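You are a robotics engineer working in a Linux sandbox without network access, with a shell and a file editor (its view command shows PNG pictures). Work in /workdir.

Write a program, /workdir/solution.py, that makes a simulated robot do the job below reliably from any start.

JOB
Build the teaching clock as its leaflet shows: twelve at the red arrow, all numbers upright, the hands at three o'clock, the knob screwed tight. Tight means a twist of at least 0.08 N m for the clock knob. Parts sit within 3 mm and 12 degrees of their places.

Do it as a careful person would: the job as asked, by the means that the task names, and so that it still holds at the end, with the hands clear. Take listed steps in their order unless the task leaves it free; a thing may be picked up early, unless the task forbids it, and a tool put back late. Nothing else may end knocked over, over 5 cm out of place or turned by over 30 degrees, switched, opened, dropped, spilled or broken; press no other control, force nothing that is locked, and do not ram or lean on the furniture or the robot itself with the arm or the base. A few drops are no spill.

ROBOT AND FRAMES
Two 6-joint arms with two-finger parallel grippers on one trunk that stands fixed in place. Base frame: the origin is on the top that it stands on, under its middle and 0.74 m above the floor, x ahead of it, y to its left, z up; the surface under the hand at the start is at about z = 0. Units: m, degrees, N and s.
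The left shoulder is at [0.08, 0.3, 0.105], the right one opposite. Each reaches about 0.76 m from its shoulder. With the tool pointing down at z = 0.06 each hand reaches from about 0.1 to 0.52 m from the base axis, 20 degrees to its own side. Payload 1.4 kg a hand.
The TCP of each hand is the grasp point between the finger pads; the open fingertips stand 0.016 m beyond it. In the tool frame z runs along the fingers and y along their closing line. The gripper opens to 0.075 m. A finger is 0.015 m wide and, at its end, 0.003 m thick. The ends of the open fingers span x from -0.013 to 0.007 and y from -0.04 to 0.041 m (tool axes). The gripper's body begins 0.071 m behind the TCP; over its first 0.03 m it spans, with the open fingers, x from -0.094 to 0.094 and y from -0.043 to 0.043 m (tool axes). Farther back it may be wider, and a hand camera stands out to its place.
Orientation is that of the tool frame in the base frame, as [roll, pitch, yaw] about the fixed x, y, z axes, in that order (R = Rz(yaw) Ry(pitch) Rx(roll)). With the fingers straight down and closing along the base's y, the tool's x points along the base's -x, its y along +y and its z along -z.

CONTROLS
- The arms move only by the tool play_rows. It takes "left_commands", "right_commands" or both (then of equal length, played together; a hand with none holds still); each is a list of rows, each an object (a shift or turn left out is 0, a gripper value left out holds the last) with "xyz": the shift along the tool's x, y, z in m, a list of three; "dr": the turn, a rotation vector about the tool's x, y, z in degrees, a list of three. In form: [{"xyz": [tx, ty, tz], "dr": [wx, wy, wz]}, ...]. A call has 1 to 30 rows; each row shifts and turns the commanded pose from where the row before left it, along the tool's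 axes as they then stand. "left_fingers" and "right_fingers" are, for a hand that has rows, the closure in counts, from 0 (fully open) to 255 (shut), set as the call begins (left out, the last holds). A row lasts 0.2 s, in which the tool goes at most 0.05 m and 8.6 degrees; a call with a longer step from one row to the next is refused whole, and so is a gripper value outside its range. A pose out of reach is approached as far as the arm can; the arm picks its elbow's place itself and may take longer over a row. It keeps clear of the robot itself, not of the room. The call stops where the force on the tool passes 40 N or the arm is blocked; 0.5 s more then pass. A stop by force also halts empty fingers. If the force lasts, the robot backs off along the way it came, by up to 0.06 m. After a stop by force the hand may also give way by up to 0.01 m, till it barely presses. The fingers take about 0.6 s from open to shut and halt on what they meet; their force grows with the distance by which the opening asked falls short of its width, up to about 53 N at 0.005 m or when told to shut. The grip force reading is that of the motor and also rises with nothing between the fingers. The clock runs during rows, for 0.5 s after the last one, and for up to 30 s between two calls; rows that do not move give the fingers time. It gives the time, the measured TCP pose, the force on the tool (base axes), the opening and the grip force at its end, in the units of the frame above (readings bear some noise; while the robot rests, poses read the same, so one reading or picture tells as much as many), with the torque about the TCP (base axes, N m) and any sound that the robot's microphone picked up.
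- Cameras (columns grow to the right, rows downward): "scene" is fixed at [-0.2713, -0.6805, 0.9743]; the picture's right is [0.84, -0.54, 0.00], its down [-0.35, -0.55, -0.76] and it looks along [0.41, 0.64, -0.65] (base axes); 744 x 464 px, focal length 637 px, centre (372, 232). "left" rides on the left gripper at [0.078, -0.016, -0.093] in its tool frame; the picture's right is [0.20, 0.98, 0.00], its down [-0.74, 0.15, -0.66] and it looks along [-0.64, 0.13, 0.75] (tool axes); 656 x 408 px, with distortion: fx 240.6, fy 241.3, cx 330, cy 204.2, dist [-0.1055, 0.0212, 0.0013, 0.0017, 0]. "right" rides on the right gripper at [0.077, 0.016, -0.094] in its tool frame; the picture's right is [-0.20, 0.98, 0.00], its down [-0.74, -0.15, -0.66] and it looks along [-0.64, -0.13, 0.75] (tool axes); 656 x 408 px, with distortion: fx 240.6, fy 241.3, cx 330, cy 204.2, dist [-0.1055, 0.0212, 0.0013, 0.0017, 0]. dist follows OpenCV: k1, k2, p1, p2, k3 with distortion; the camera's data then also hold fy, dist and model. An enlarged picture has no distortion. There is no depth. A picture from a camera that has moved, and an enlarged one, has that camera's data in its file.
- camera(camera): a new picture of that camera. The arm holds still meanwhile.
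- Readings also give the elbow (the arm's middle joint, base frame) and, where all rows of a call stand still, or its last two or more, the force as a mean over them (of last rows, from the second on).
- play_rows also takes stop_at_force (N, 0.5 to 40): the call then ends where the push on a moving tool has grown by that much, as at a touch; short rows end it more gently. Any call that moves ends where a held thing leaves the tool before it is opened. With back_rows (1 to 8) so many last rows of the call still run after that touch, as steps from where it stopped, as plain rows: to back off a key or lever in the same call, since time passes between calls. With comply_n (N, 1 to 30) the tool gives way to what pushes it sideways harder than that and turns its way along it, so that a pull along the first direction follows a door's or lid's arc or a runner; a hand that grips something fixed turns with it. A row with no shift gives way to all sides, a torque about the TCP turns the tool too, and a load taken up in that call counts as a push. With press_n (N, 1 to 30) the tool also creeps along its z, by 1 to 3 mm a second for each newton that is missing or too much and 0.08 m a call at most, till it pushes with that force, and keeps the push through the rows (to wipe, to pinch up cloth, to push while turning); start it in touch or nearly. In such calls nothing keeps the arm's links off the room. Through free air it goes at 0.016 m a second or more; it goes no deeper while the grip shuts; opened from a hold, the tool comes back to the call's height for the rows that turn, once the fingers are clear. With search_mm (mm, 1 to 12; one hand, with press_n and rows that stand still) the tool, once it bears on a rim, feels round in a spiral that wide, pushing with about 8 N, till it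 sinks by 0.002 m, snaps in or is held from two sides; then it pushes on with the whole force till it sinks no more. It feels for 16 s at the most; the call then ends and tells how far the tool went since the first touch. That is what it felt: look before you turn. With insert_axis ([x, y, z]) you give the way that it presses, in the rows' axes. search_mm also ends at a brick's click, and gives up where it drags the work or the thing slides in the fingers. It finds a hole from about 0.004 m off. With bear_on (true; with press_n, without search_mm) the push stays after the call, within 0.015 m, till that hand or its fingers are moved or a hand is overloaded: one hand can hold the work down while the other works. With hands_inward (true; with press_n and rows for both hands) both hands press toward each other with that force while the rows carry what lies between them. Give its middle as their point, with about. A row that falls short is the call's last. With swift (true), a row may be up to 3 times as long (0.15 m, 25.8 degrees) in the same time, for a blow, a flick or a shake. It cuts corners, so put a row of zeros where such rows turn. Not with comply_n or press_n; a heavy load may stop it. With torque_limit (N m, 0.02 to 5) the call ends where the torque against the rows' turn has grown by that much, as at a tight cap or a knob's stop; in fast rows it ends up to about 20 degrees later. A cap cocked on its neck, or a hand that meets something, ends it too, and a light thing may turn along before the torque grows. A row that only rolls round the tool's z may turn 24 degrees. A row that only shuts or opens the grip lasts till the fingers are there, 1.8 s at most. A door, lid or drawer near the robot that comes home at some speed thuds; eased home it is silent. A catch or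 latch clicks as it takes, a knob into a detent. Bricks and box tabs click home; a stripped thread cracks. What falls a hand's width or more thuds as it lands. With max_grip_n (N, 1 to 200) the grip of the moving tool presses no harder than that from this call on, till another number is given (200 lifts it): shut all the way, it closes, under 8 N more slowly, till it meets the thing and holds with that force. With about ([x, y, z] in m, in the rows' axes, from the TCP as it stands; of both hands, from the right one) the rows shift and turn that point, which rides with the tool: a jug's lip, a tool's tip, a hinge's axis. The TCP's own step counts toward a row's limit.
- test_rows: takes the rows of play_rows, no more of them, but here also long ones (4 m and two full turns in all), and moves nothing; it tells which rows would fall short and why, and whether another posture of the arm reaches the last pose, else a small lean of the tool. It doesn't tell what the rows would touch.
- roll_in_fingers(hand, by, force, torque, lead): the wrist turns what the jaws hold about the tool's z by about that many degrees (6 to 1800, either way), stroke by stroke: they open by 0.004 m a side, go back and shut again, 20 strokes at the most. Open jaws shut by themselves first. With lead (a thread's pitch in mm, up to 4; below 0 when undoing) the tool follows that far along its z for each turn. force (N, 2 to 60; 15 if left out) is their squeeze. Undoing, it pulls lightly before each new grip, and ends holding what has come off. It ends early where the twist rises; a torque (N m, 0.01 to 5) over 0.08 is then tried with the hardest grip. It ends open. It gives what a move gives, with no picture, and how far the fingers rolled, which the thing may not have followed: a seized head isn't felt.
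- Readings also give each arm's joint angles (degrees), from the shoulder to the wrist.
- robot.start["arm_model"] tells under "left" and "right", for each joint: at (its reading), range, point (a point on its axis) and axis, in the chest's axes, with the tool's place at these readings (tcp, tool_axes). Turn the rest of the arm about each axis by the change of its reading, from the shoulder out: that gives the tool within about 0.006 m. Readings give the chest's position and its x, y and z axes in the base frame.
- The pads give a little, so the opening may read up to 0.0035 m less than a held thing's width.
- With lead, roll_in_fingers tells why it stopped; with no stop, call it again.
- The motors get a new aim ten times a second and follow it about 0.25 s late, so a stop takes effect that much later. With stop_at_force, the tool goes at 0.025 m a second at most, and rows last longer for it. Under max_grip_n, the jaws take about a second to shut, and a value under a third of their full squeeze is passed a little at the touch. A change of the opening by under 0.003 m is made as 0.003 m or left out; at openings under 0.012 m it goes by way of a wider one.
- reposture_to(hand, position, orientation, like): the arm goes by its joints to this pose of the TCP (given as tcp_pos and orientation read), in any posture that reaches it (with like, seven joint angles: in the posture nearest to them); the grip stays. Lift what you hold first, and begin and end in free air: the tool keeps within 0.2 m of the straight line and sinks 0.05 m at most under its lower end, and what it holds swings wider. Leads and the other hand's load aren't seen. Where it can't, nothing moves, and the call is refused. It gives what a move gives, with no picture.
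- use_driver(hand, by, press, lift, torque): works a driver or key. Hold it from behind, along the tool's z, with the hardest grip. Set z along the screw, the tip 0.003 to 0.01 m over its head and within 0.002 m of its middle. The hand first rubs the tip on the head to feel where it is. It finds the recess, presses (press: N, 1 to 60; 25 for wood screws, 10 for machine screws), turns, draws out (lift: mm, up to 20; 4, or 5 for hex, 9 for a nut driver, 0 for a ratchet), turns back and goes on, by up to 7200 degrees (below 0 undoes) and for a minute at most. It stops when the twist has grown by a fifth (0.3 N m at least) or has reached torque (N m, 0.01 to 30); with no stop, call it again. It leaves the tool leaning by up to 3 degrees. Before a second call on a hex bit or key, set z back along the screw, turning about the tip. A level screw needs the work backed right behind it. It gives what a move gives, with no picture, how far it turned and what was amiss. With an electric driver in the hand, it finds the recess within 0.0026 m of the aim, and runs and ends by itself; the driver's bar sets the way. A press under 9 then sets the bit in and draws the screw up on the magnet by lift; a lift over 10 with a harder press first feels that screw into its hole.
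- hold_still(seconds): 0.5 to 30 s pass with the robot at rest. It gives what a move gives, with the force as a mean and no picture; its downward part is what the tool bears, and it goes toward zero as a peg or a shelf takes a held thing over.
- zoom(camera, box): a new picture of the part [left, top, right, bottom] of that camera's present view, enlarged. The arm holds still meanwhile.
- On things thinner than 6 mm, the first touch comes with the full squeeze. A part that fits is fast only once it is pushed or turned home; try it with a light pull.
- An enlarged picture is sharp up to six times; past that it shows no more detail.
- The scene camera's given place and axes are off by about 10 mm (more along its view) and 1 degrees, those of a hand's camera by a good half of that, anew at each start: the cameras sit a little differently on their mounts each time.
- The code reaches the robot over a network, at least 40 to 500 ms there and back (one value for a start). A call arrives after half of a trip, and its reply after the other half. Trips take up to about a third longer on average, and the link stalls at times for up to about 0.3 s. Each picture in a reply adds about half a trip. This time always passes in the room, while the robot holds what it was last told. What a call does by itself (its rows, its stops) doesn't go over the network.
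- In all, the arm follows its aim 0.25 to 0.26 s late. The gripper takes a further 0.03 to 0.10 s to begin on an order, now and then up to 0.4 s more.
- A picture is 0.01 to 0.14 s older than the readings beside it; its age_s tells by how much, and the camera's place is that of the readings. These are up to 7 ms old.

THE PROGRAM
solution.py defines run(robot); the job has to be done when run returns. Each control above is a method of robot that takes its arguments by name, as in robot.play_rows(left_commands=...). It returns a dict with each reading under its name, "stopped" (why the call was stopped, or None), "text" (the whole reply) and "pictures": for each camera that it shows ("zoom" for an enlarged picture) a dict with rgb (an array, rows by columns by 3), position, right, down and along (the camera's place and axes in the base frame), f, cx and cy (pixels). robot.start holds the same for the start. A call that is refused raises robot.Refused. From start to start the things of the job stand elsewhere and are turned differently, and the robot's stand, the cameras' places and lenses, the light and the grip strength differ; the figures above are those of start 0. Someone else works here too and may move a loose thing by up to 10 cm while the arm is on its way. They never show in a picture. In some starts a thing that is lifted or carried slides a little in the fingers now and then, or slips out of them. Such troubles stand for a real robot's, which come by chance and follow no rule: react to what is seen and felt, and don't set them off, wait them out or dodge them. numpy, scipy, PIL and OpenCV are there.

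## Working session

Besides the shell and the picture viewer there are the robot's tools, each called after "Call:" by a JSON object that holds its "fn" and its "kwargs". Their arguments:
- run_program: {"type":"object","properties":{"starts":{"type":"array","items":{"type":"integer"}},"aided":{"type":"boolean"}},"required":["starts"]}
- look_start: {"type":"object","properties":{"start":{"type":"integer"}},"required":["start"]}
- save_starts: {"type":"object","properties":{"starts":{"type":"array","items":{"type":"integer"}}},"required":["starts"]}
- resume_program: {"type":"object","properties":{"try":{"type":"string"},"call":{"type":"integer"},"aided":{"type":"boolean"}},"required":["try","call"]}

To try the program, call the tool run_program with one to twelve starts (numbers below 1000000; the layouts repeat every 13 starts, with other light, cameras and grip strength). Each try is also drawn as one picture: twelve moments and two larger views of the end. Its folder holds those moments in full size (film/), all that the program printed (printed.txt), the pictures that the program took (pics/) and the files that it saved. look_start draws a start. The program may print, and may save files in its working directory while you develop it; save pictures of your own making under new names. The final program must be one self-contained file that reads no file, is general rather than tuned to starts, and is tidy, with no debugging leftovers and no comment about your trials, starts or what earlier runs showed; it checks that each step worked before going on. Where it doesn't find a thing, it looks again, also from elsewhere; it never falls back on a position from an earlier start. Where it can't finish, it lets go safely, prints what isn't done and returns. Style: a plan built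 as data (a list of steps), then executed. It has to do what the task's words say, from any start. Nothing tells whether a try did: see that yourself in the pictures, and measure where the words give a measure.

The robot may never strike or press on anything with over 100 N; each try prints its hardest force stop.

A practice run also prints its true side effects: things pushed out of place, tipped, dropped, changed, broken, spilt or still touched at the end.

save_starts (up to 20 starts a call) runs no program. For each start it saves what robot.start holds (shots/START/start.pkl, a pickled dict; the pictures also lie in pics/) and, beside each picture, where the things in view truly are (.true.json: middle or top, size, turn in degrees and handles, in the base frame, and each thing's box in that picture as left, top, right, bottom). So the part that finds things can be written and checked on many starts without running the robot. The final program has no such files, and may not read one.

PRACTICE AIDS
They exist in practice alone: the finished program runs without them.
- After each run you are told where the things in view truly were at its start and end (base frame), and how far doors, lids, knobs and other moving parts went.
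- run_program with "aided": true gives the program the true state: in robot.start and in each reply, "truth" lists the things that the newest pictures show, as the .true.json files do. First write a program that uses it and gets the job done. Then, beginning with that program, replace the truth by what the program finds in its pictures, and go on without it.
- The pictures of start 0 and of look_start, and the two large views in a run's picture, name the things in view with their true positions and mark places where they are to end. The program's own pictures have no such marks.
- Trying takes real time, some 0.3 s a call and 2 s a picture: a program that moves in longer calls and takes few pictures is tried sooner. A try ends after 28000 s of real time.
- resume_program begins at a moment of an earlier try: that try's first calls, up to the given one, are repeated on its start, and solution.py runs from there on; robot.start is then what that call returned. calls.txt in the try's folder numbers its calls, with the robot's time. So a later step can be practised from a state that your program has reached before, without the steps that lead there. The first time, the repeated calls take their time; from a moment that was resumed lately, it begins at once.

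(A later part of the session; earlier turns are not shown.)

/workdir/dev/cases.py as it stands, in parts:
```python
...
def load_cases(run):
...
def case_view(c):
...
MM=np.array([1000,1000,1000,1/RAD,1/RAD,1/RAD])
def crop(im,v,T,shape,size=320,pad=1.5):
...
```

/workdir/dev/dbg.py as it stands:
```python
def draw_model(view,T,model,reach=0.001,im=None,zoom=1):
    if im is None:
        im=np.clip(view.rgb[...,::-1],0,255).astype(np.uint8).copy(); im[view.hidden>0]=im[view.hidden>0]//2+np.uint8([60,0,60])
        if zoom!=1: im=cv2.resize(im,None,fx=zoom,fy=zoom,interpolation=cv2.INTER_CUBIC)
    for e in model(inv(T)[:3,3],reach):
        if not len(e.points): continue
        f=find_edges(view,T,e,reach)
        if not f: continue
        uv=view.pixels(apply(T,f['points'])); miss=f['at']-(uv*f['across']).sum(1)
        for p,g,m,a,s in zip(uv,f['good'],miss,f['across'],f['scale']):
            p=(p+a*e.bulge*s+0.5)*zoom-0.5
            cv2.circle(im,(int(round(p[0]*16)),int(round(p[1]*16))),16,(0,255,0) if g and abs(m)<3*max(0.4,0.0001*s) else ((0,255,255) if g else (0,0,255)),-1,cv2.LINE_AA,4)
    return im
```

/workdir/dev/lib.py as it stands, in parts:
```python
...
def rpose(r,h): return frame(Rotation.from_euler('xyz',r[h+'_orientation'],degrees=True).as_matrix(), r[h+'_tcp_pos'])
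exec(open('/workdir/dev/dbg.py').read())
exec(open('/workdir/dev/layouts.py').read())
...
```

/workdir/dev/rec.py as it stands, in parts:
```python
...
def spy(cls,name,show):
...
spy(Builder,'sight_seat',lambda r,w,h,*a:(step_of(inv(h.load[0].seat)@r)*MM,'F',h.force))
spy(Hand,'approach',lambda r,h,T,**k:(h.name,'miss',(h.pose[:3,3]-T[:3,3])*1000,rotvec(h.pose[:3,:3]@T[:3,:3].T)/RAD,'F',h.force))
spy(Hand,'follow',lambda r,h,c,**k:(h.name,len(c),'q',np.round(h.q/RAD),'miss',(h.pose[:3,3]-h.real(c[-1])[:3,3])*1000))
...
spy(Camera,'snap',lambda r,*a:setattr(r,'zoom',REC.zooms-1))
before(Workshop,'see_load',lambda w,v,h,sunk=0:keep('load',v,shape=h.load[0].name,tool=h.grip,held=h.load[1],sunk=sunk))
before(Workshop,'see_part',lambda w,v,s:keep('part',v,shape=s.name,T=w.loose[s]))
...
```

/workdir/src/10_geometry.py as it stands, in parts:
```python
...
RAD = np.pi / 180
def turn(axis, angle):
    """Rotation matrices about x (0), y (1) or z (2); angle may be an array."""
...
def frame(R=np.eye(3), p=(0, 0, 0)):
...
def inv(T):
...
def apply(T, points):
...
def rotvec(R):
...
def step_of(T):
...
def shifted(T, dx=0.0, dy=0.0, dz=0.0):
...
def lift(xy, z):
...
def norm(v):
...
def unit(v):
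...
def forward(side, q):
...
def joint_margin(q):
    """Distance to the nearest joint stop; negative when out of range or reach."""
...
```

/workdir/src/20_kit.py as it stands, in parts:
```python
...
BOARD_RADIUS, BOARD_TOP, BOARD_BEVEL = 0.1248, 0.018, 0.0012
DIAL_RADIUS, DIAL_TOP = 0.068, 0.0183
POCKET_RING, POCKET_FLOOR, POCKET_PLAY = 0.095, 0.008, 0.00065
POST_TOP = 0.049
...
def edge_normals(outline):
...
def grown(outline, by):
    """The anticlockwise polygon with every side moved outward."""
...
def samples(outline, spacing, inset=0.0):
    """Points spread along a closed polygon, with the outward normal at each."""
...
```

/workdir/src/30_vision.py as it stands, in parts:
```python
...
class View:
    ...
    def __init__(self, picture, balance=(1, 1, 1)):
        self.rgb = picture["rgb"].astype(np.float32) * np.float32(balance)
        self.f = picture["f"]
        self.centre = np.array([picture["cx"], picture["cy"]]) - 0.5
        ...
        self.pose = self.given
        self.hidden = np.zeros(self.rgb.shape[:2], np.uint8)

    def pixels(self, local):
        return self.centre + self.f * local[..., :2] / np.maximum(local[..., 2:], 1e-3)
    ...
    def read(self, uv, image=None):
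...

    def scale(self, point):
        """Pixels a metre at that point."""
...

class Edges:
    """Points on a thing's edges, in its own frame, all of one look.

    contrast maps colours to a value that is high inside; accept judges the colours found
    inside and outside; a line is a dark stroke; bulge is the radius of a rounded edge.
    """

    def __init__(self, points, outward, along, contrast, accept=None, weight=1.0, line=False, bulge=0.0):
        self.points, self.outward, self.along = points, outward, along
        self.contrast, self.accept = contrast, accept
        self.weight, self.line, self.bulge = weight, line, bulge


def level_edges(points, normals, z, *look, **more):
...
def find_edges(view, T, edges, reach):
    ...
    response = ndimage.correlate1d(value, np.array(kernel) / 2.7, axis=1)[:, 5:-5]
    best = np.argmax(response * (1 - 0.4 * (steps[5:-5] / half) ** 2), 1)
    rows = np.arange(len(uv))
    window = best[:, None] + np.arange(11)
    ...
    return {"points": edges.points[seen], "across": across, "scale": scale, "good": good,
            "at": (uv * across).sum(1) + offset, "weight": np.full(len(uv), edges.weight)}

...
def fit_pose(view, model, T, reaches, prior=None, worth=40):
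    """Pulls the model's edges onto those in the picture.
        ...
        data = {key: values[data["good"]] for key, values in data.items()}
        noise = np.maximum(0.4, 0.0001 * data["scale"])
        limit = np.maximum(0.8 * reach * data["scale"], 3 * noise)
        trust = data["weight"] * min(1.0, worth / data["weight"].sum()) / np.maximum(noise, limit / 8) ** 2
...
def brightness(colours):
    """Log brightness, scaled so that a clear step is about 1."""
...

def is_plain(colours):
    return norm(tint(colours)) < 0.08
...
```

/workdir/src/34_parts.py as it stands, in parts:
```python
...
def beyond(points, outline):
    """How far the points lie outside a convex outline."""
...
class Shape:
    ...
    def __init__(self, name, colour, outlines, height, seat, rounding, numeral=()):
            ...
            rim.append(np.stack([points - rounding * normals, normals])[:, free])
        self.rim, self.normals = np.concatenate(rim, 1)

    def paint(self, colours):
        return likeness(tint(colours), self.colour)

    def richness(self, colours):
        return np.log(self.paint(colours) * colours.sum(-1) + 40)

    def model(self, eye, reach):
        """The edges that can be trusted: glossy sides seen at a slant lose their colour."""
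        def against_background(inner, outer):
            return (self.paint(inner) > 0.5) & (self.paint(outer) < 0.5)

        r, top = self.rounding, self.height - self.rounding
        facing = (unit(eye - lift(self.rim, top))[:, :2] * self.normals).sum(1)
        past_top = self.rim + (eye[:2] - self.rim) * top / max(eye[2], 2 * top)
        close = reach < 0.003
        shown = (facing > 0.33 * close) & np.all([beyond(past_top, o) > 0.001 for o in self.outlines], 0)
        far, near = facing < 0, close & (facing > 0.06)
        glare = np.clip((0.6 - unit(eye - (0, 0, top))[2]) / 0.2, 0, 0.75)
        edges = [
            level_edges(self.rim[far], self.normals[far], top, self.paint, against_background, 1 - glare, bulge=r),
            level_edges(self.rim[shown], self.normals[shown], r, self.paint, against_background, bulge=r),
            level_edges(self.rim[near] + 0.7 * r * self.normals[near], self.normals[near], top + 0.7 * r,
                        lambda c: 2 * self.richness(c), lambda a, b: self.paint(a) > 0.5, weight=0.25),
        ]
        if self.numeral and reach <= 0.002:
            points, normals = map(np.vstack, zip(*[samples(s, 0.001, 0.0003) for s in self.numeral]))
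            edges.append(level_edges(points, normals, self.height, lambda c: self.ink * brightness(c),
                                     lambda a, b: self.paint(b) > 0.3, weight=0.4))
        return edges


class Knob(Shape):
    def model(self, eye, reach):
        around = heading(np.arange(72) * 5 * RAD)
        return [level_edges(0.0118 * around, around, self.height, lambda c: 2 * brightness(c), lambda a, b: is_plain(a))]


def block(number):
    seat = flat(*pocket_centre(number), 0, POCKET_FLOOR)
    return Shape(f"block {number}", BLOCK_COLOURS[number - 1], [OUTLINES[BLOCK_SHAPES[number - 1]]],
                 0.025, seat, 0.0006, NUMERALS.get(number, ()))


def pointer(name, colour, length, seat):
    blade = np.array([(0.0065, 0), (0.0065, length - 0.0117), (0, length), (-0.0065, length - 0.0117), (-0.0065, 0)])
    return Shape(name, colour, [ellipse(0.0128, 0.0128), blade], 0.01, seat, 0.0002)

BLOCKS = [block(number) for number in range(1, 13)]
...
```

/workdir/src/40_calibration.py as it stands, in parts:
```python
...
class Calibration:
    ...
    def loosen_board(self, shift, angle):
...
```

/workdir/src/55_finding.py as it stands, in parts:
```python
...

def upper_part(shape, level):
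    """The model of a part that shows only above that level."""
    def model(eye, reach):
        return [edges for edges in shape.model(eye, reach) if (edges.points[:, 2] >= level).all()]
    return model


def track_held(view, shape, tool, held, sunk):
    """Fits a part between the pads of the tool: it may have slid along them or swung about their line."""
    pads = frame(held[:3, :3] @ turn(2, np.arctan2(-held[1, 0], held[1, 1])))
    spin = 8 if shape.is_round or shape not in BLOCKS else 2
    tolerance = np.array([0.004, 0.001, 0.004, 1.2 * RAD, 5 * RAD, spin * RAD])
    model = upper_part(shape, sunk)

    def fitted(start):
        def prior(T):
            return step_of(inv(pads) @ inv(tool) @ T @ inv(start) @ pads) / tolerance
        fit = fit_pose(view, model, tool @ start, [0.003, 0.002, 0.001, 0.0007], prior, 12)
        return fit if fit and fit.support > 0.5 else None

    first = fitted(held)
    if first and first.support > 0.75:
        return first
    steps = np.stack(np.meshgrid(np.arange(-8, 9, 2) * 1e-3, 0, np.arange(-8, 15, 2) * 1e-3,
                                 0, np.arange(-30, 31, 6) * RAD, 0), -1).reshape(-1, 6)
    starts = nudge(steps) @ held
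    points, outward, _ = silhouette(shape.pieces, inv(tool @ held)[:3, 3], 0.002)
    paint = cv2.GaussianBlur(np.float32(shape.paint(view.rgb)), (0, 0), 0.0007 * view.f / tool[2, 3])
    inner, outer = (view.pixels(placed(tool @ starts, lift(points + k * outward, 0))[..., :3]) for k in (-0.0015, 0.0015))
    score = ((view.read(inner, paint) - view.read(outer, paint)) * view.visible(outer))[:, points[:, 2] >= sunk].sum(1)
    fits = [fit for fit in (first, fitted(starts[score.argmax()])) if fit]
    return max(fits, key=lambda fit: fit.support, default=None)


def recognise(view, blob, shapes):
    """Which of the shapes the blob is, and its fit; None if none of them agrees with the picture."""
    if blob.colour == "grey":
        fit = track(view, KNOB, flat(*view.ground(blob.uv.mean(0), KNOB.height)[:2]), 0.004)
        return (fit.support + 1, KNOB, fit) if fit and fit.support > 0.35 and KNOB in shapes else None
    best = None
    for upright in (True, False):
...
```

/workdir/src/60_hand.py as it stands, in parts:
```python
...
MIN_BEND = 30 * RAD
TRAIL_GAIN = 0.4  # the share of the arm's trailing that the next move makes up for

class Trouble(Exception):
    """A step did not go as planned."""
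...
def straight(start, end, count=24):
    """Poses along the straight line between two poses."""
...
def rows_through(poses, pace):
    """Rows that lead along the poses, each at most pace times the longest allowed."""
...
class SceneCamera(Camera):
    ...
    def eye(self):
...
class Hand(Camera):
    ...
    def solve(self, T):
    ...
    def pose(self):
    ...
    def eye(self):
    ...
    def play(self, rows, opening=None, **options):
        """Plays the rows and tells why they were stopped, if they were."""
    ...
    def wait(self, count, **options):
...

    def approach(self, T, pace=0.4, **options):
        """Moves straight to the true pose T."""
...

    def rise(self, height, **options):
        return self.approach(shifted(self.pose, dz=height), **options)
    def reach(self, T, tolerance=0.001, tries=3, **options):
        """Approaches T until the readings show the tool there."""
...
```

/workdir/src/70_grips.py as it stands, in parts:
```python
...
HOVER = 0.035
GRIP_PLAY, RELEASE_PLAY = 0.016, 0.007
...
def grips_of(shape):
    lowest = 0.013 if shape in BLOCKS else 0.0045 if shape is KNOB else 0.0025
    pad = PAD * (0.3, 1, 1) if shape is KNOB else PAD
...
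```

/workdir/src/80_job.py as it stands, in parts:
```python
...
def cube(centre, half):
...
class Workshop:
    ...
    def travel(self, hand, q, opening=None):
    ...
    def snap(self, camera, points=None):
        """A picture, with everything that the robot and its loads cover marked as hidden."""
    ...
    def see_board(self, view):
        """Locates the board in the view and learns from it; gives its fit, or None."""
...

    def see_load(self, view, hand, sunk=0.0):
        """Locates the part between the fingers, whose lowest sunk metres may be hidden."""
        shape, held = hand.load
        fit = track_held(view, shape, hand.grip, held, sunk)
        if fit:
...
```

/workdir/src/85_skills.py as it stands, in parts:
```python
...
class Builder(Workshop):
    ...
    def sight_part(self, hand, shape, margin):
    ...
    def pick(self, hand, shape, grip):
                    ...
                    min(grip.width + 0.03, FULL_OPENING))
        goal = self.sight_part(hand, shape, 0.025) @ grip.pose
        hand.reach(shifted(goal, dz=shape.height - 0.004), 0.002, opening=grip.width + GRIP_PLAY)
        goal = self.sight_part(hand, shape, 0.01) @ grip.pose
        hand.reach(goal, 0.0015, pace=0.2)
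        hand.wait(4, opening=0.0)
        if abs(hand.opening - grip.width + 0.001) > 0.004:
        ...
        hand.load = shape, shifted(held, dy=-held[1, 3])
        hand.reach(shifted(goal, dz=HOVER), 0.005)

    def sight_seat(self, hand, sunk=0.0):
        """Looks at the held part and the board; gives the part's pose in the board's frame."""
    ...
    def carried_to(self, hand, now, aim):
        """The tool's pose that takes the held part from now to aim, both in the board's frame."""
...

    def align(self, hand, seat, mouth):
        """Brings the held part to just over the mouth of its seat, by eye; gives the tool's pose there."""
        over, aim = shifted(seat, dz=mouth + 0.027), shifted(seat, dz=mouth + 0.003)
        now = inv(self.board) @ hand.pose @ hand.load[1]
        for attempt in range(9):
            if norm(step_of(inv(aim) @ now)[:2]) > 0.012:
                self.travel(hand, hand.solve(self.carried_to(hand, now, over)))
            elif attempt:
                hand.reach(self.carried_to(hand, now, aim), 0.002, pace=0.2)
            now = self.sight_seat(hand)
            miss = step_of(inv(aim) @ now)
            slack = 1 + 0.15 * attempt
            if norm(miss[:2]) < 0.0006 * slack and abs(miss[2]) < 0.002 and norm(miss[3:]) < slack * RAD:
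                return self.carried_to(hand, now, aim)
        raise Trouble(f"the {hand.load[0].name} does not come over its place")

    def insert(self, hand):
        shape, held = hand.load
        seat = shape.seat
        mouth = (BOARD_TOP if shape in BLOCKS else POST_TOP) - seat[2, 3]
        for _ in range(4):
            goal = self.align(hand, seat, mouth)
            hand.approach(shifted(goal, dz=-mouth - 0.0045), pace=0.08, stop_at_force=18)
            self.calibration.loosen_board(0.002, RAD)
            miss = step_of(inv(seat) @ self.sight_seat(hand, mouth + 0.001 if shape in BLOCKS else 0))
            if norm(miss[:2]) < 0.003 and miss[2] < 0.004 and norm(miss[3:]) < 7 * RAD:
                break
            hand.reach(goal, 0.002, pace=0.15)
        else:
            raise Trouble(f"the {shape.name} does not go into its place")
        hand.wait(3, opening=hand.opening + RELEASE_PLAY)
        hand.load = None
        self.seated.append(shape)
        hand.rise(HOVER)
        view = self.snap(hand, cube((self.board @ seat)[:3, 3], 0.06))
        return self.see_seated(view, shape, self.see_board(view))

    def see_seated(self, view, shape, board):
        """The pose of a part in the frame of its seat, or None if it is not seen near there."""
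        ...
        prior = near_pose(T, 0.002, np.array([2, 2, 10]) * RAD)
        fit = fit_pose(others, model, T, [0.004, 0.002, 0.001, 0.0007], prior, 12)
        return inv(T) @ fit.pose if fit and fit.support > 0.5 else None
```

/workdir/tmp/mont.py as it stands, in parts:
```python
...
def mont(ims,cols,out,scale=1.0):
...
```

View /workdir/tmp/a.png

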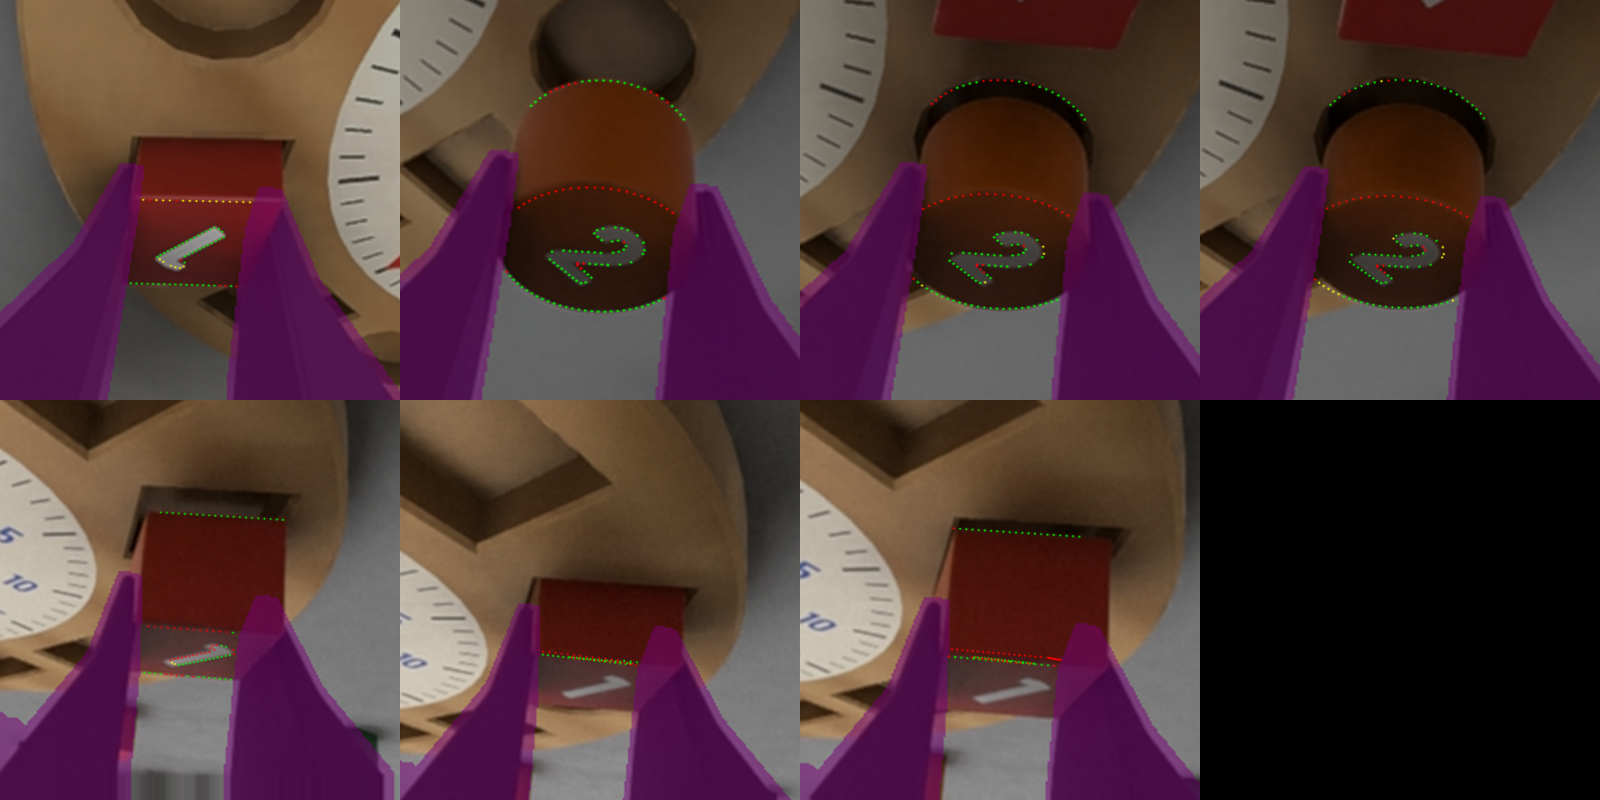

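```bash
cd /workdir; cat dev/run7.py; python - <<'E'
p='src/30_vision.py'; s=open(p).read()
s=s.replace('''    contrast maps colours to a value that is high inside; accept judges the colours found
    inside and outside; a line is a dark stroke; bulge is the radius of a rounded edge.
    """

    def __init__(self, points, outward, along, contrast, accept=None, weight=1.0, line=False, bulge=0.0):
        self.points, self.outward, self.along = points, outward, along
        self.contrast, self.accept = contrast, accept
        self.weight, self.line, self.bulge = weight, line, bulge
''','''    contrast maps colours to a value that is high inside, or to channels that may change either
    way; accept judges the colours found inside and outside; a line is a dark stroke; bulge is
    the radius of a rounded edge, and blur how vague its place is.
    """

    def __init__(self, points, outward, along, contrast, accept=None, weight=1.0, line=False, bulge=0.0, blur=1e-4):
        self.points, self.outward, self.along = points, outward, along
        self.contrast, self.accept = contrast, accept
        self.weight, self.line, self.bulge, self.blur = weight, line, bulge, blur
''')
s=s.replace('''    best = np.argmax(response * (1 - 0.4 * (steps[5:-5] / half) ** 2), 1)
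''','''    if response.ndim == 3:
        response = np.log1p(norm(response))
    best = np.argmax(response * (1 - 0.4 * (steps[5:-5] / half) ** 2), 1)
''')
s=s.replace('''            "at": (uv * across).sum(1) + offset, "weight": np.full(len(uv), edges.weight)}''','''            "at": (uv * across).sum(1) + offset, "weight": np.full(len(uv), edges.weight),
            "noise": np.maximum(0.4, edges.blur * scale)}''')
s=s.replace('''        noise = np.maximum(0.4, 0.0001 * data["scale"])
''','''        noise = data["noise"]
''')
s=s.replace('''def is_plain(''','''def any_change(colours):
    return np.log(colours + 15) / 0.25


def is_plain(''')
open(p,'w').write(s)

p='src/34_parts.py'; s=open(p).read()
a=s.index('    def richness('); b=s.index('class Knob(')
s=s[:a]+'''    def model(self, eye, reach):
        """From afar the outline of the paint; from near by every edge, as glare and shade spoil the colour."""
        def against_background(inner, outer):
            return (self.paint(inner) > 0.5) & (self.paint(outer) < 0.5)

        def painted(inner, outer):
            return self.paint(inner) > 0.3

        def in_view(points):
            at_top = points[:, :2] + (eye - points)[:, :2] * (top - points[:, 2:]) / max(eye[2], 2 * top)
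            return np.all([beyond(at_top, outline) > -r for outline in self.outlines], 0)

        r, top = self.rounding, self.height - self.rounding
        facing = (unit(eye - lift(self.rim, top))[:, :2] * self.normals).sum(1)
        overlook = unit(eye - (0, 0, top))[2]
        far, near = facing < 0, facing > 0.06
        foot = (facing > 0.2 * (reach < 0.003)) & in_view(lift(self.rim + r * self.normals, r))
        if reach >= 0.003:
            return [level_edges(self.rim[side], self.normals[side], z, self.paint, against_background, bulge=r)
                    for side, z in ((far, top), (foot, r))]
        face = np.clip(overlook / 0.3, 0, 1)
        edges = [
            level_edges(self.rim[far], self.normals[far], top, any_change, bulge=r, weight=max(face, 0.01), blur=1.5e-4),
            level_edges(self.rim[foot], self.normals[foot], r, any_change, painted, bulge=r, blur=1.5e-4),
            level_edges(self.rim[near] + 0.7 * r * self.normals[near], self.normals[near], top + 0.7 * r,
                        any_change, weight=0.6, blur=3e-4),
        ]
        for corner, before, after in self.uprights:
            points = lift(np.tile(corner, (int(self.height / 0.0012) - 2, 1)), 0.0)
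            points[:, 2] = np.linspace(0.002, self.height - 0.002, len(points))
            shown = np.array([before, after]) @ unit(eye - points.mean(0))[:2]
            if shown.max() > 0.2 and abs(shown).min() > 0.03:
                points = points[in_view(points + lift(2 * r * unit(before + after), 0))]
                outward = np.tile(lift(unit(before + after), 0), (len(points), 1))
                upward = np.tile((0, 0, 1), (len(points), 1))
                edges.append(Edges(points, outward, upward, any_change, weight=0.5, blur=3e-4))
        if self.numeral and face > 0:
            points, normals = map(np.vstack, zip(*[samples(s, 0.001, 0.0003) for s in self.numeral]))
            edges.append(level_edges(points, normals, self.height, lambda c: 2 * self.ink * brightness(c),
                                     weight=0.4 * face, blur=1.5e-4))
        return edges


'''+s[b:]
s=s.replace('''        self.rim, self.normals = np.concatenate(rim, 1)
''','''        self.rim, self.normals = np.concatenate(rim, 1)
        self.uprights = [corner for o in outlines if len(o) <= 6
                         for corner in zip(grown(o, -0.3 * rounding), np.roll(edge_normals(o), 1, 0), edge_normals(o))
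                         if norm(corner[0]) > 0.012]
''')
open(p,'w').write(s)

p='src/55_finding.py'; s=open(p).read()
a=s.index('def upper_part('); b=s.index('def recognise(')
s=s[:a]+'''def upper_part(shape, level):
    """The model of a part that shows only above that level."""
    def model(eye, reach):
        every = shape.model(eye, reach)
        for edges in every:
            keep = edges.points[:, 2] >= level
            edges.points, edges.outward, edges.along = edges.points[keep], edges.outward[keep], edges.along[keep]
        return every
    return model


def edge_scores(view, model, T, shifts):
    """How well the model's edges lie on edges of the picture, at T moved by each of the shifts."""
    every = model(inv(T)[:3, 3], 0.001)
    points, along = (np.vstack([getattr(edges, name)[::2] for edges in every]) for name in ("points", "along"))
    weight = np.concatenate([np.full(len(edges.points[::2]), edges.weight) for edges in every])
    local = apply(T, points)
    x, y = unit(view.pixels(local + 1e-4 * along @ T[:3, :3].T) - view.pixels(local)).T
    slopes = view.read(view.pixels(local + shifts[:, None]), view.slopes(0.0004 * view.f / T[2, 3]))
    across = slopes[..., 0] * (y * y - x * x) - slopes[..., 1] * 2 * x * y
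    return np.tanh(np.sqrt(np.maximum(across, 0)) / 0.7) @ weight


def track_held(view, shape, tool, held, sunk=0.0, fresh=False):
    """Fits a part between the pads of the tool: it may have slid along them or swung about their line."""
    pads = frame(held[:3, :3] @ turn(2, np.arctan2(-held[1, 0], held[1, 1])))
    model = upper_part(shape, sunk)

    def fitted(start, shift, swing, spin):
        tolerance = np.array([shift, min(shift, 0.001), shift, 0.7 * RAD, swing * RAD, spin * RAD])

        def prior(T):
            return step_of(inv(pads) @ inv(tool) @ T @ inv(start) @ pads) / tolerance
        return fit_pose(view, model, tool @ start, [0.002, 0.001, 0.0007][shift < 0.001:], prior, 12)

    kept = fitted(held, 0.002, 1, 5) if fresh else fitted(held, 0.0002, 0.2, 0.3)
    if kept and kept.support > 0.75:
        return kept
    steps = np.stack(np.meshgrid(np.arange(-10, 11), 0, np.arange(-10, 17)), -1).reshape(-1, 3) * 1e-3
    swings = np.arange(-30, 31, 3) * RAD
    scores = np.array([edge_scores(view, model, tool @ frame(turn(1, swing)) @ held, steps @ tool[:3, :3].T)
                       for swing in swings])
    scores *= 1 - 0.25 * (abs(swings)[:, None] / (30 * RAD) + norm(steps) / 0.03)
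    swing, step = np.unravel_index(scores.argmax(), scores.shape)
    slid = fitted(frame(turn(1, swings[swing]), steps[step]) @ held, 0.002, 3, 3)
    if slid and slid.support > max(0.6, kept.support + 0.15 if kept else 0):
        return slid
    return kept if kept and kept.support > 0.5 else None


'''+s[b:]
open(p,'w').write(s)

p='src/30_vision.py'; s=open(p).read()
s=s.replace('''    def scale(self, point):''','''    def slopes(self, blur):
        """How strongly, and which way round, the colours change at each pixel."""
        key = round(blur)
        if key not in self.slope_maps:
            smooth = cv2.GaussianBlur(any_change(self.rgb), (0, 0), max(key, 1))
            down, right = np.gradient(smooth * 2.5 * max(key, 1), axis=(0, 1))
            change = np.stack([(right ** 2 - down ** 2).sum(2), 2 * (right * down).sum(2)], -1)
            self.slope_maps[key] = np.float32(change * (self.hidden == 0)[..., None])
        return self.slope_maps[key]

    def scale(self, point):''')
s=s.replace('''        self.hidden = np.zeros(self.rgb.shape[:2], np.uint8)
''','''        self.hidden = np.zeros(self.rgb.shape[:2], np.uint8)
        self.slope_maps = {}
''')
open(p,'w').write(s)
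p='dev/dbg.py'; s=open(p).read()
s=s.replace("for p,g,m,a,s in zip(uv,f['good'],miss,f['across'],f['scale'])","for p,g,m,a,s,nz in zip(uv,f['good'],miss,f['across'],f['scale'],f['noise'])").replace("3*max(0.4,0.0001*s)","3*nz")
open(p,'w').write(s)
E
cat > tmp/t3.py <<'E'
exec(open('/workdir/dev/lib.py').read())
np.set_printoptions(precision=1)
ims=[]
for run,ns in (('009_start11',(43,56,58,62)),('009_start3',(55,57,59,61))):
  held={}
  for c in load_cases(run):
    if c['kind']=='load':
        s=c['shape']; fresh=s not in held; held.setdefault(s,c['held'])
        v=case_view(c); t=time.time(); f=track_held(v,s,c['tool'],held[s],c['sunk'],fresh)
        if f: held[s]=inv(c['tool'])@f.pose
        print(c['n'],s.name,f and round(f.support,2),step_of(held[s]@frame(turn(1,np.pi)))*MM,round(time.time()-t,2))
        T=c['tool']@held[s]
        if c['n'] in ns: ims.append(crop(draw_model(v,T,upper_part(c['shape'],c['sunk']),zoom=3),v,T,c['shape'],400,1.7))
mont(ims,4,'tmp/a.png')
E
python tmp/t3.py
```

```text
L=pickle.load(open('/workdir/runs/007_start0/log.pkl','rb'))
P=dict(pickle.load(open('/workdir/tmp/bposes.pkl','rb'))); M=board_model(range(1,13))
C=Calibration(); C.restart_board(flat(0.25,0.15,-1.6))
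S=pickle.load(open('/workdir/shots/0/start.pkl','rb'))
X={h:inv(rpose(S,h))@View(undist(S['pictures'][h])).given for h in SIDES}
G={h:find_fingers(View(L[i][4]['pictures']['zoom']),inv(X[h]),0.075).pose for h,i in (('left',5),('right',56))}
for i in P:
    h=L[i][1]; v=View(L[i][4]['pictures']['zoom']); f=fit_pose(v,M,P[i],[0.002,0.001])
    if h=='scene': at=lambda s:v.given@nudge(C.errors('scene',s)); A=np.eye(4)
    else: q=inverse(h,v.given@inv(X[h])); at=lambda s:true_tool(h,q,C.errors(h,s)); A=G[h]
    C.take(at,f,A)
def view7(i):
    h=L[i][1]; p=L[i][4]['pictures']['zoom']; m=np.median(p['rgb'].reshape(-1,3),0); v=View(p,m.mean()/m); q=inverse(h,v.given@inv(X[h])); v.pose=true_tool(h,q,C.errors(h))@inv(G[h]); v.tool=G[h]; return v
TR={'hour':((0.195,0.443),0,(33,34,35)),'minute':((0.332,-0.255),-132,(41,42,43)),'knob':((0.303,0.56),8,(24,25,26)),9:((0.347,0.33),145,(18,19,20)),4:((0.387,0.418),-154,(21,22,23)),12:((0.239,0.614),82,(27,28,29)),11:((0.206,0.52),0,(30,31,32)),2:((0.133,0.547),-51,(36,37,38)),1:((0.469,-0.209),0,(39,40)),6:((0.284,-0.121),-107,(44,45,46)),3:((0.309,-0.056),125,(47,48,49)),10:((0.154,-0.137),4,(50,51,52)),5:((0.155,-0.052),23,(53,54,55))}
39 block 1 0.94 [  0.6   0.3  28.5  13.6   6.3 128.2] 0.02
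41 block 1 0.96 [  0.7   0.2  28.4  13.8   6.  128.2] 0.01
43 block 1 0.87 [  0.7   0.3  28.4  13.8   6.2 128.2] 0.01
56 block 2 0.93 [ -1.    0.1  29.7  -3.9  10.1 -44.1] 0.02
58 block 2 0.94 [ -0.9   0.1  29.7  -4.1  10.1 -44.1] 0.01
62 block 2 0.94 [ -0.9   0.2  29.6  -4.1  10.1 -44.1] 0.01
66 block 2 0.92 [ -0.9   0.2  29.6  -4.2  10.2 -44.1] 0.01
70 block 2 0.94 [ -0.9   0.1  29.5  -4.1  10.3 -44.1] 0.01
74 block 2 0.94 [ -0.8   0.1  29.4  -4.1  10.3 -44.1] 0.01
41 block 1 0.95 [  6.1   0.1  27.4 -12.5  26.9 -49.9] 0.11
43 block 1 0.94 [  6.1   0.   27.4 -12.4  27.  -49.9] 0.01
45 block 1 0.95 [  6.1   0.   27.4 -12.3  27.  -50. ] 0.01
47 block 1 0.95 [  6.1   0.1  27.4 -12.4  27.  -50. ] 0.01
49 block 1 0.95 [  6.1   0.1  27.4 -12.3  27.  -50.1] 0.01
51 block 1 0.95 [  6.1   0.1  27.4 -12.3  27.  -50.1] 0.01
53 block 1 0.95 [  6.1   0.1  27.4 -12.4  26.9 -50.1] 0.01
55 block 1 0.95 [  6.1   0.1  27.4 -12.4  27.  -50.1] 0.01
57 block 1 0.7 [  6.    0.3  27.4 -12.7  26.7 -50. ] 0.09
59 block 1 0.95 [  6.1   0.2  27.4 -12.5  26.8 -50.1] 0.01
63 block 1 0.97 [  6.    0.1  27.3 -12.6  26.6 -50.1] 0.01
65 block 1 0.95 [  6.    0.2  27.3 -12.6  26.5 -50.1] 0.01
67 block 1 0.95 [  6.    0.1  27.3 -12.6  26.5 -50.1] 0.01
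```

View /workdir/tmp/a.png

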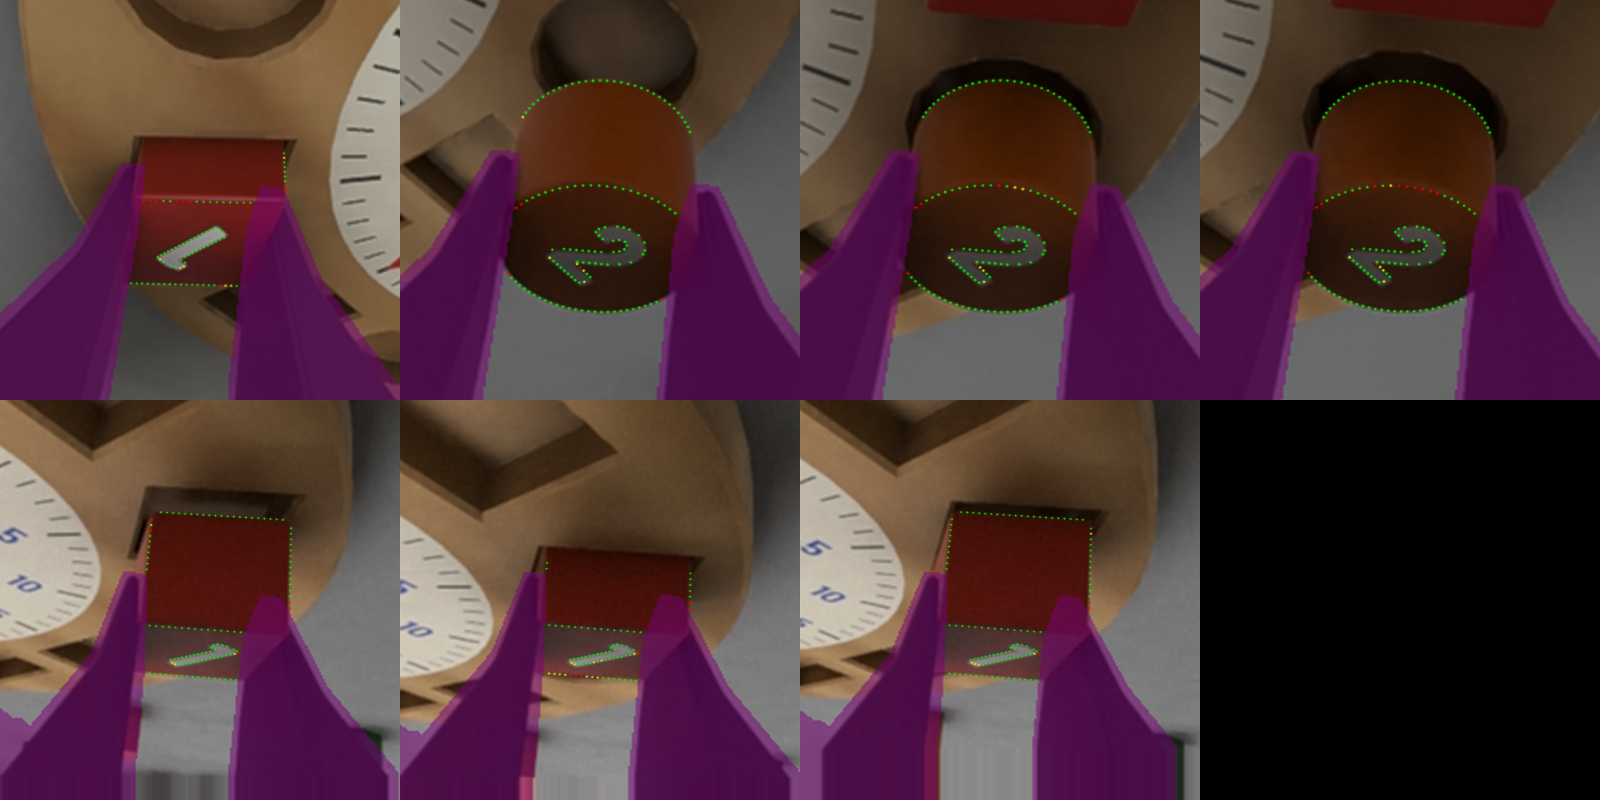

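```bash
cd /workdir; python - <<'E'
p='src/20_kit.py'; s=open(p).read()
s=s.replace("0.095, 0.008, 0.00065","0.095, 0.009, 0.00065"); open(p,'w').write(s)
p='src/60_hand.py'; s=open(p).read()
s=s.replace("TRAIL_GAIN = 0.4","TRAIL_GAIN = 0.2"); open(p,'w').write(s)
p='src/70_grips.py'; s=open(p).read()
s=s.replace("lowest = 0.013 if","lowest = 0.012 if"); open(p,'w').write(s)
p='src/80_job.py'; s=open(p).read()
s=s.replace("def see_load(self, view, hand, sunk=0.0):","def see_load(self, view, hand, sunk=0.0, fresh=False):").replace("held, sunk)","held, sunk, fresh)"); open(p,'w').write(s)
p='dev/rec.py'; s=open(p).read()
s=s.replace("lambda w,v,h,sunk=0:keep('load',v,","lambda w,v,h,sunk=0,fresh=False:keep('load',v,fresh=fresh,"); open(p,'w').write(s)
p='src/85_skills.py'; s=open(p).read()
s=s.replace('''        goal = self.sight_part(hand, shape, 0.025) @ grip.pose
        hand.reach(shifted(goal, dz=shape.height - 0.004), 0.002, opening=grip.width + GRIP_PLAY)
        goal = self.sight_part(hand, shape, 0.01) @ grip.pose
        hand.reach(goal, 0.0015, pace=0.2)
''','''        goal = self.sight_part(hand, shape, 0.025) @ grip.pose
        hand.reach(shifted(goal, dz=shape.height - 0.004), 0.003, opening=grip.width + GRIP_PLAY)
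        goal = self.sight_part(hand, shape, 0.01) @ grip.pose
        hand.reach(goal, 0.002, pace=0.2)
''')
s=s.replace('''        hand.reach(shifted(goal, dz=HOVER), 0.005)
''','''        close = self.snap(hand, cube(apply(hand.pose @ held, shape.middle), shape.radius + 0.008))
        self.see_load(close, hand, fresh=True)
        hand.reach(shifted(goal, dz=HOVER), 0.005)
''')
a=s.index('    def align('); b=s.index('    def see_seated(')
s=s[:a]+'''    def align(self, hand, seat, mouth):
        """Brings the held part to just over the mouth of its seat, by eye; gives the tool's pose there."""
        over, aim = shifted(seat, dz=mouth + 0.027), shifted(seat, dz=mouth + 0.005)
        now = inv(self.board) @ hand.pose @ hand.load[1]
        for attempt in range(6):
            if norm(step_of(inv(aim) @ now)[:2]) > 0.012:
                self.travel(hand, hand.solve(self.carried_to(hand, now, over)))
            elif attempt:
                hand.reach(self.carried_to(hand, now, aim), 0.003, pace=0.2)
            now = self.sight_seat(hand)
            miss = step_of(inv(aim) @ now)
            if norm(miss[:2]) < 0.0025 and abs(miss[2]) < 0.003 and norm(miss[3:]) < 2 * RAD:
                return self.carried_to(hand, now, aim)
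        raise Trouble(f"the {hand.load[0].name} does not come over its place")

    def insert(self, hand):
        shape, held = hand.load
        seat = shape.seat
        mouth = (BOARD_TOP if shape in BLOCKS else POST_TOP) - seat[2, 3]
        for _ in range(4):
            goal = self.align(hand, seat, mouth)
            hand.glide([shifted(goal, dz=-0.002), shifted(goal, dz=-mouth - 0.0065)], 0.06, stop_at_force=18)
            self.calibration.loosen_board(0.002, RAD)
            miss = step_of(inv(seat) @ self.sight_seat(hand, mouth + 0.001 if shape in BLOCKS else 0))
            if norm(miss[:2]) < 0.003 and miss[2] < 0.003 and norm(miss[3:]) < 7 * RAD:
                break
            hand.reach(goal, 0.003, pace=0.15)
        else:
            raise Trouble(f"the {shape.name} does not go into its place")
        hand.wait(3, opening=hand.opening + RELEASE_PLAY)
        hand.load = None
        self.seated.append(shape)
        hand.rise(HOVER)
        view = self.snap(hand, cube((self.board @ seat)[:3, 3], 0.06))
        return self.see_seated(view, shape, self.see_board(view))

'''+s[b:]
s=s.replace("[0.004, 0.002, 0.001, 0.0007], prior, 12)\n        return inv(T)","[0.002, 0.001, 0.0007], prior, 12)\n        return inv(T)")
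open(p,'w').write(s)
p='src/60_hand.py'; s=open(p).read()
a=s.index('    def approach('); b=s.index('    def rise(')
s=s[:a]+'''    def glide(self, poses, pace, **options):
        """Moves in straight lines through these true poses."""
        marks = [self.aim]
        for T in poses:
            q = self.solve(T)
            marks.append(forward(self.name, q) if joint_margin(q) > 0 else self.reading @ inv(self.pose) @ T)
        rows = [row for a, b in zip(marks, marks[1:]) for row in rows_through(straight(a, b), pace)]
        return self.play(rows, **options)

    def approach(self, T, pace=0.4, **options):
        return self.glide([T], pace, **options)

'''+s[b:]
open(p,'w').write(s)
p='dev/rec.py'; s=open(p).read()
s=s.replace("spy(Hand,'approach',lambda r,h,T,**k:(h.name,'miss',(h.pose[:3,3]-T[:3,3])*1000,rotvec(h.pose[:3,:3]@T[:3,:3].T)/RAD,'F',h.force))","spy(Hand,'glide',lambda r,h,P,*a,**k:(h.name,'miss',(h.pose[:3,3]-P[-1][:3,3])*1000,rotvec(h.pose[:3,:3]@P[-1][:3,:3].T)/RAD,'F',h.force))")
open(p,'w').write(s)
E
python dev/build.py dev/rec.py dev/exp1.py
```

```text
1943 lines
```

Call:
{"fn": "run_program", "kwargs": {"starts": [3,11], "aided": true}}

```text
start 3: the program ran to its end; ended at 339 s after 249 calls; force stops 0; side effects: ck hour is still touched; picture: runs/010_start3/film.png
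truly, at the start (base frame, m): clock board middle [0.348, 0.153, 0.025], turned -71.0 degrees; number one block middle [0.35, -0.167, 0.013], turned 32.0 degrees; number two block middle [0.503, 0.379, 0.013], turned 62.0 degrees; number three block middle [0.146, -0.125, 0.013], turned -118.0 degrees; number four block middle [0.4, 0.374, 0.013], turned -76.0 degrees; number five block middle [0.11, 0.186, 0.013], turned 49.0 degrees; number six block middle [0.108, 0.051, 0.013], turned 69.0 degrees; number seven block middle [0.461, 0.524, 0.013], turned 18.0 degrees; number eight block middle [0.322, -0.058, 0.013], turned -173.0 degrees; number nine block middle [0.258, 0.422, 0.013], turned -54.0 degrees; number ten block middle [0.437, -0.114, 0.013], turned 178.0 degrees; number eleven block middle [0.306, 0.492, 0.013], turned -4.0 degrees; number twelve block middle [0.247, 0.613, 0.013], turned 98.0 degrees; hour hand middle [0.118, 0.407, 0.005], turned -105.0 degrees; minute hand middle [0.246, -0.132, 0.005], turned -68.0 degrees; clock knob middle [0.301, 0.351, 0.008], turned -59.0 degrees
truly, at the end (base frame, m): clock board middle [0.348, 0.153, 0.025], turned -71.0 degrees; number one block middle [0.441, 0.134, 0.022], turned -71.0 degrees; number two block middle [0.419, 0.091, 0.022], turned -70.0 degrees; number three block middle [0.378, 0.063, 0.022], turned -73.0 degrees; number four block middle [0.329, 0.06, 0.022], turned -72.0 degrees; number five block middle [0.286, 0.081, 0.022], turned -72.0 degrees; number six block middle [0.258, 0.122, 0.022], turned -73.0 degrees; number seven block middle [0.255, 0.172, 0.022], turned -87.0 degrees; number eight block middle [0.277, 0.216, 0.022], turned -72.0 degrees; number nine block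 middle [0.318, 0.243, 0.022], turned -72.0 degrees; number ten block middle [0.367, 0.245, 0.022], turned -71.0 degrees; number eleven block middle [0.411, 0.224, 0.022], turned -71.0 degrees; number twelve block middle [0.438, 0.183, 0.022], turned -72.0 degrees; hour hand middle [0.358, 0.142, 0.085], turned -145.0 degrees; minute hand middle [0.246, -0.132, 0.005], turned -68.0 degrees; clock knob middle [0.301, 0.351, 0.008], turned -59.0 degrees
[338.9 153.9 -71.2]
[237] SEATED block 12 [-0.5 -1.  -1.  -0.9  0.  -1. ] {'name': 'number twelve block', 'centre': [0.438, 0.183, 0.022], 'size': [0.029, 0.029, 0.025], 'yaw': -72.0, 'tilt': 0, 'foot_top_z': [0.009, 0.034]}
[237] PART hour hand 3.8 left 25.6 -10.0
[238] follow left 3 q [-49. -19. 138.  65.  97. -33.] miss [-1.6 -0.6  0.4]
[239] see_part hour hand True [  90.8  411.2    0.9    0.2   -0.1 -104.8] [0.118, 0.407, 0.005] -105.0
[240] TEXT left hand out of reach, approached as far as the arm can: row 2 (row 2: the arm would meet the robot's body; short by 0.005 m and 0.0 degrees)
[240] glide left miss [ 1.3 -1.   4.6] [-0.3 -0.2 -0.3] F [ 1.  -0.1  0.6]
[241] glide left miss [ 1.4 -0.1  3.8] [ 0.  -0.  -0.3] F [-0.2  0.   1.5]
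[242] glide left miss [0.6 0.4 2.8] [-0.1 -0.1 -0.1] F [1.3 0.  1.3]
[243] see_part hour hand True [  91.   411.9   -0.5    0.4   -0.1 -105. ] [0.118, 0.407, 0.005] -105.0
[244] glide left miss [0.5 0.4 1.4] [-0.  -0.   0.1] F [ 1.8 -0.3  1.5]
[246] see_load sup 0.52 held [ -6.5   0.2  21.6 -12.3  -5.7 126.4] open 23.7
[247] glide left miss [0.8 1.1 1.7] [-0.1 -0.1  0.1] F [ 0.6 -0.7 -2.6]
[248] follow left 3 q [29. 28. 77. 81. 92. -4.] miss [0.5 1.9 0.7]
[249] see_load None
[249] TROUBLE the hour hand is not seen in the fingers
[249] Traceback (most recent call last):
  File "solution.py", line 1937, in run
    w.pick(h,s,g); r=w.insert(h); say('SEATED',s.name,r is not None and step_of(r)*MM,REC.truth[s]); break
                     ~~~~~~~~^^^
  File "solution.py", line 1825, in insert
    goal = self.align(hand, seat, mouth)
  File "solution.py", line 1814, in align
    now = self.sight_seat(hand)
  File "solution.py", line 1887, in g
    r=f(*a,**k)
  File "solution.py", line 1795, in sight_seat
    raise Trouble(f"the {shape.name} is not seen in the fingers")
<run_path>.Trouble: the hour hand is not seen in the fingers

[249] Traceback (most recent call last):
  File "solution.py", line 1937, in run
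    w.pick(h,s,g); r=w.insert(h); say('SEATED',s.name,r is not None and step_of(r)*MM,REC.truth[s]); break
                     ~~~~~~~~^^^
  File "solution.py", line 1825, in insert
    goal = self.align(hand, seat, mouth)
  File "solution.py", line 1814, in align
    now = self.sight_seat(hand)
  File "solution.py", line 1887, in g
    r=f(*a,**k)
  File "solution.py", line 1795, in sight_seat
    raise Trouble(f"the {shape.name} is not seen in the fingers")
<run_path>.Trouble: the hour hand is not seen in the fingers

start 11: the program ran to its end; ended at 103 s after 59 calls; force stops 0; side effects: ck one is still touched; picture: runs/010_start11/film.png
truly, at the start (base frame, m): clock board middle [0.302, 0.157, 0.025], turned -97.0 degrees; number one block middle [0.166, -0.042, 0.013], turned 64.0 degrees; number two block middle [0.41, 0.548, 0.013], turned 119.0 degrees; number three block middle [0.33, -0.093, 0.013], turned 15.0 degrees; number four block middle [0.361, 0.496, 0.013], turned -86.0 degrees; number five block middle [0.251, -0.094, 0.013], turned -77.0 degrees; number six block middle [0.494, -0.185, 0.013], turned -11.0 degrees; number seven block middle [0.492, 0.434, 0.013], turned 153.0 degrees; number eight block middle [0.112, -0.125, 0.013], turned -81.0 degrees; number nine block middle [0.508, 0.326, 0.013], turned 66.0 degrees; number ten block middle [0.528, -0.08, 0.013], turned -126.0 degrees; number eleven block middle [0.38, 0.359, 0.013], turned 71.0 degrees; number twelve block middle [0.084, 0.546, 0.013], turned -156.0 degrees; hour hand middle [0.159, 0.53, 0.005], turned -178.0 degrees; minute hand middle [0.217, -0.173, 0.005], turned -109.0 degrees; clock knob middle [0.258, 0.455, 0.008], turned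 -87.0 degrees
truly, at the end (base frame, m): clock board middle [0.352, 0.177, 0.025], turned -97.0 degrees; number one block middle [0.449, 0.164, 0.037], turned -67.0 degrees; number two block middle [0.41, 0.548, 0.013], turned 119.0 degrees; number three block middle [0.33, -0.093, 0.013], turned 15.0 degrees; number four block middle [0.361, 0.496, 0.013], turned -86.0 degrees; number five block middle [0.251, -0.094, 0.013], turned -77.0 degrees; number six block middle [0.494, -0.185, 0.013], turned -11.0 degrees; number seven block middle [0.492, 0.434, 0.013], turned 153.0 degrees; number eight block middle [0.112, -0.125, 0.013], turned -81.0 degrees; number nine block middle [0.508, 0.326, 0.013], turned 66.0 degrees; number ten block middle [0.528, -0.08, 0.013], turned -126.0 degrees; number eleven block middle [0.38, 0.359, 0.013], turned 71.0 degrees; number twelve block middle [0.084, 0.546, 0.013], turned -156.0 degrees; hour hand middle [0.159, 0.53, 0.005], turned -178.0 degrees; minute hand middle [0.217, -0.173, 0.005], turned -109.0 degrees; clock knob middle [0.258, 0.455, 0.008], turned -87.0 degrees
s [-1.6 -0.8  9.1] [-0.2  0.  -0.2] F [-4.8  2.2  0.8]
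[50] see_load sup 0.73 held [  0.2   0.7  26.9  12.5   6.3 128.4] open 26.2
[50] see_board left sup 0.79 203 surprise 0.31 board [349.4 184.6 -66.5]
[50] sight_seat [-0.4 -1.9  7.9 -0.5  0.  -0.3] F [-4.8  2.2  0.8]
[51] glide left miss [ 1.7 -0.  -1.1] [ 0.1 -0.3  0.1] F [-3.   1.7 -1.1]
[52] see_load sup 0.8 held [  0.4   0.8  26.9  12.6   6.4 128.4] open 26.2
[52] see_board left sup 0.8 205 surprise 1.37 board [349.6 184.9 -66.4]
[52] sight_seat [ 0.9  1.1 12.8 -0.2  0.1 -0. ] F [-3.   1.7 -1.1]
[53] glide left miss [ 0.3 -0.5  7.6] [ 0.1 -0.   0.1] F [ 3.5 -0.2 15.8]
[54] see_load sup 0.71 held [  0.3   0.9  26.9  12.5   6.7 128.5] open 26.2
[54] see_board left sup 0.8 202 surprise 5.61 board [349.1 184.8 -66.5]
[54] sight_seat [ 0.4  0.6  8.1 -0.1 -0.   0.1] F [ 3.5 -0.2 15.8]
[55] glide left miss [ 1.4 -0.8 -2.2] [0.1 0.  0.2] F [-3.9  2.2 -0.7]
[56] see_load sup 0.82 held [  0.5   0.8  26.8  12.7   6.5 128.5] open 26.2
[56] see_board left sup 0.8 203 surprise 0.8 board [349.3 184.8 -66.5]
[56] sight_seat [ 1.   1.  11.9 -0.1 -0.   0.3] F [-3.9  2.2 -0.7]
[57] STOPPED stopped in row 7 (left hand): the force on the tool changed by as much as was asked; the commanded pose now lies on the row's line, as far along as the tool got
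[57] glide left miss [-1.1  0.9  8.9] [ 0.2 -0.   0. ] F [-3.6  2.5  1.7]
[58] see_load sup 0.72 held [  0.4   1.   26.8  12.6   6.9 128.5] open 26.2
[58] see_board left sup 0.8 202 surprise 0.13 board [349.5 184.9 -66.5]
[58] sight_seat [-1.7 -0.8  8.1 -0.1  0.3  0. ] F [-3.6  2.5  1.7]
[59] glide left miss [ 2.2 -0.9 -0.7] [ 0.1 -0.2 -0.1] F [-3.1  2.  -0.6]
[59] TROUBLE the block 1 does not go into its place
[59] Traceback (most recent call last):
  File "solution.py", line 1937, in run
    w.pick(h,s,g); r=w.insert(h); say('SEATED',s.name,r is not None and step_of(r)*MM,REC.truth[s]); break
                     ~~~~~~~~^^^
  File "solution.py", line 1833, in insert
    raise Trouble(f"the {shape.name} does not go into its place")
<run_path>.Trouble: the block 1 does not go into its place

[59] Traceback (most recent call last):
  File "solution.py", line 1937, in run
    w.pick(h,s,g); r=w.insert(h); say('SEATED',s.name,r is not None and step_of(r)*MM,REC.truth[s]); break
                     ~~~~~~~~^^^
  File "solution.py", line 1833, in insert
    raise Trouble(f"the {shape.name} does not go into its place")
<run_path>.Trouble: the block 1 does not go into its place
```

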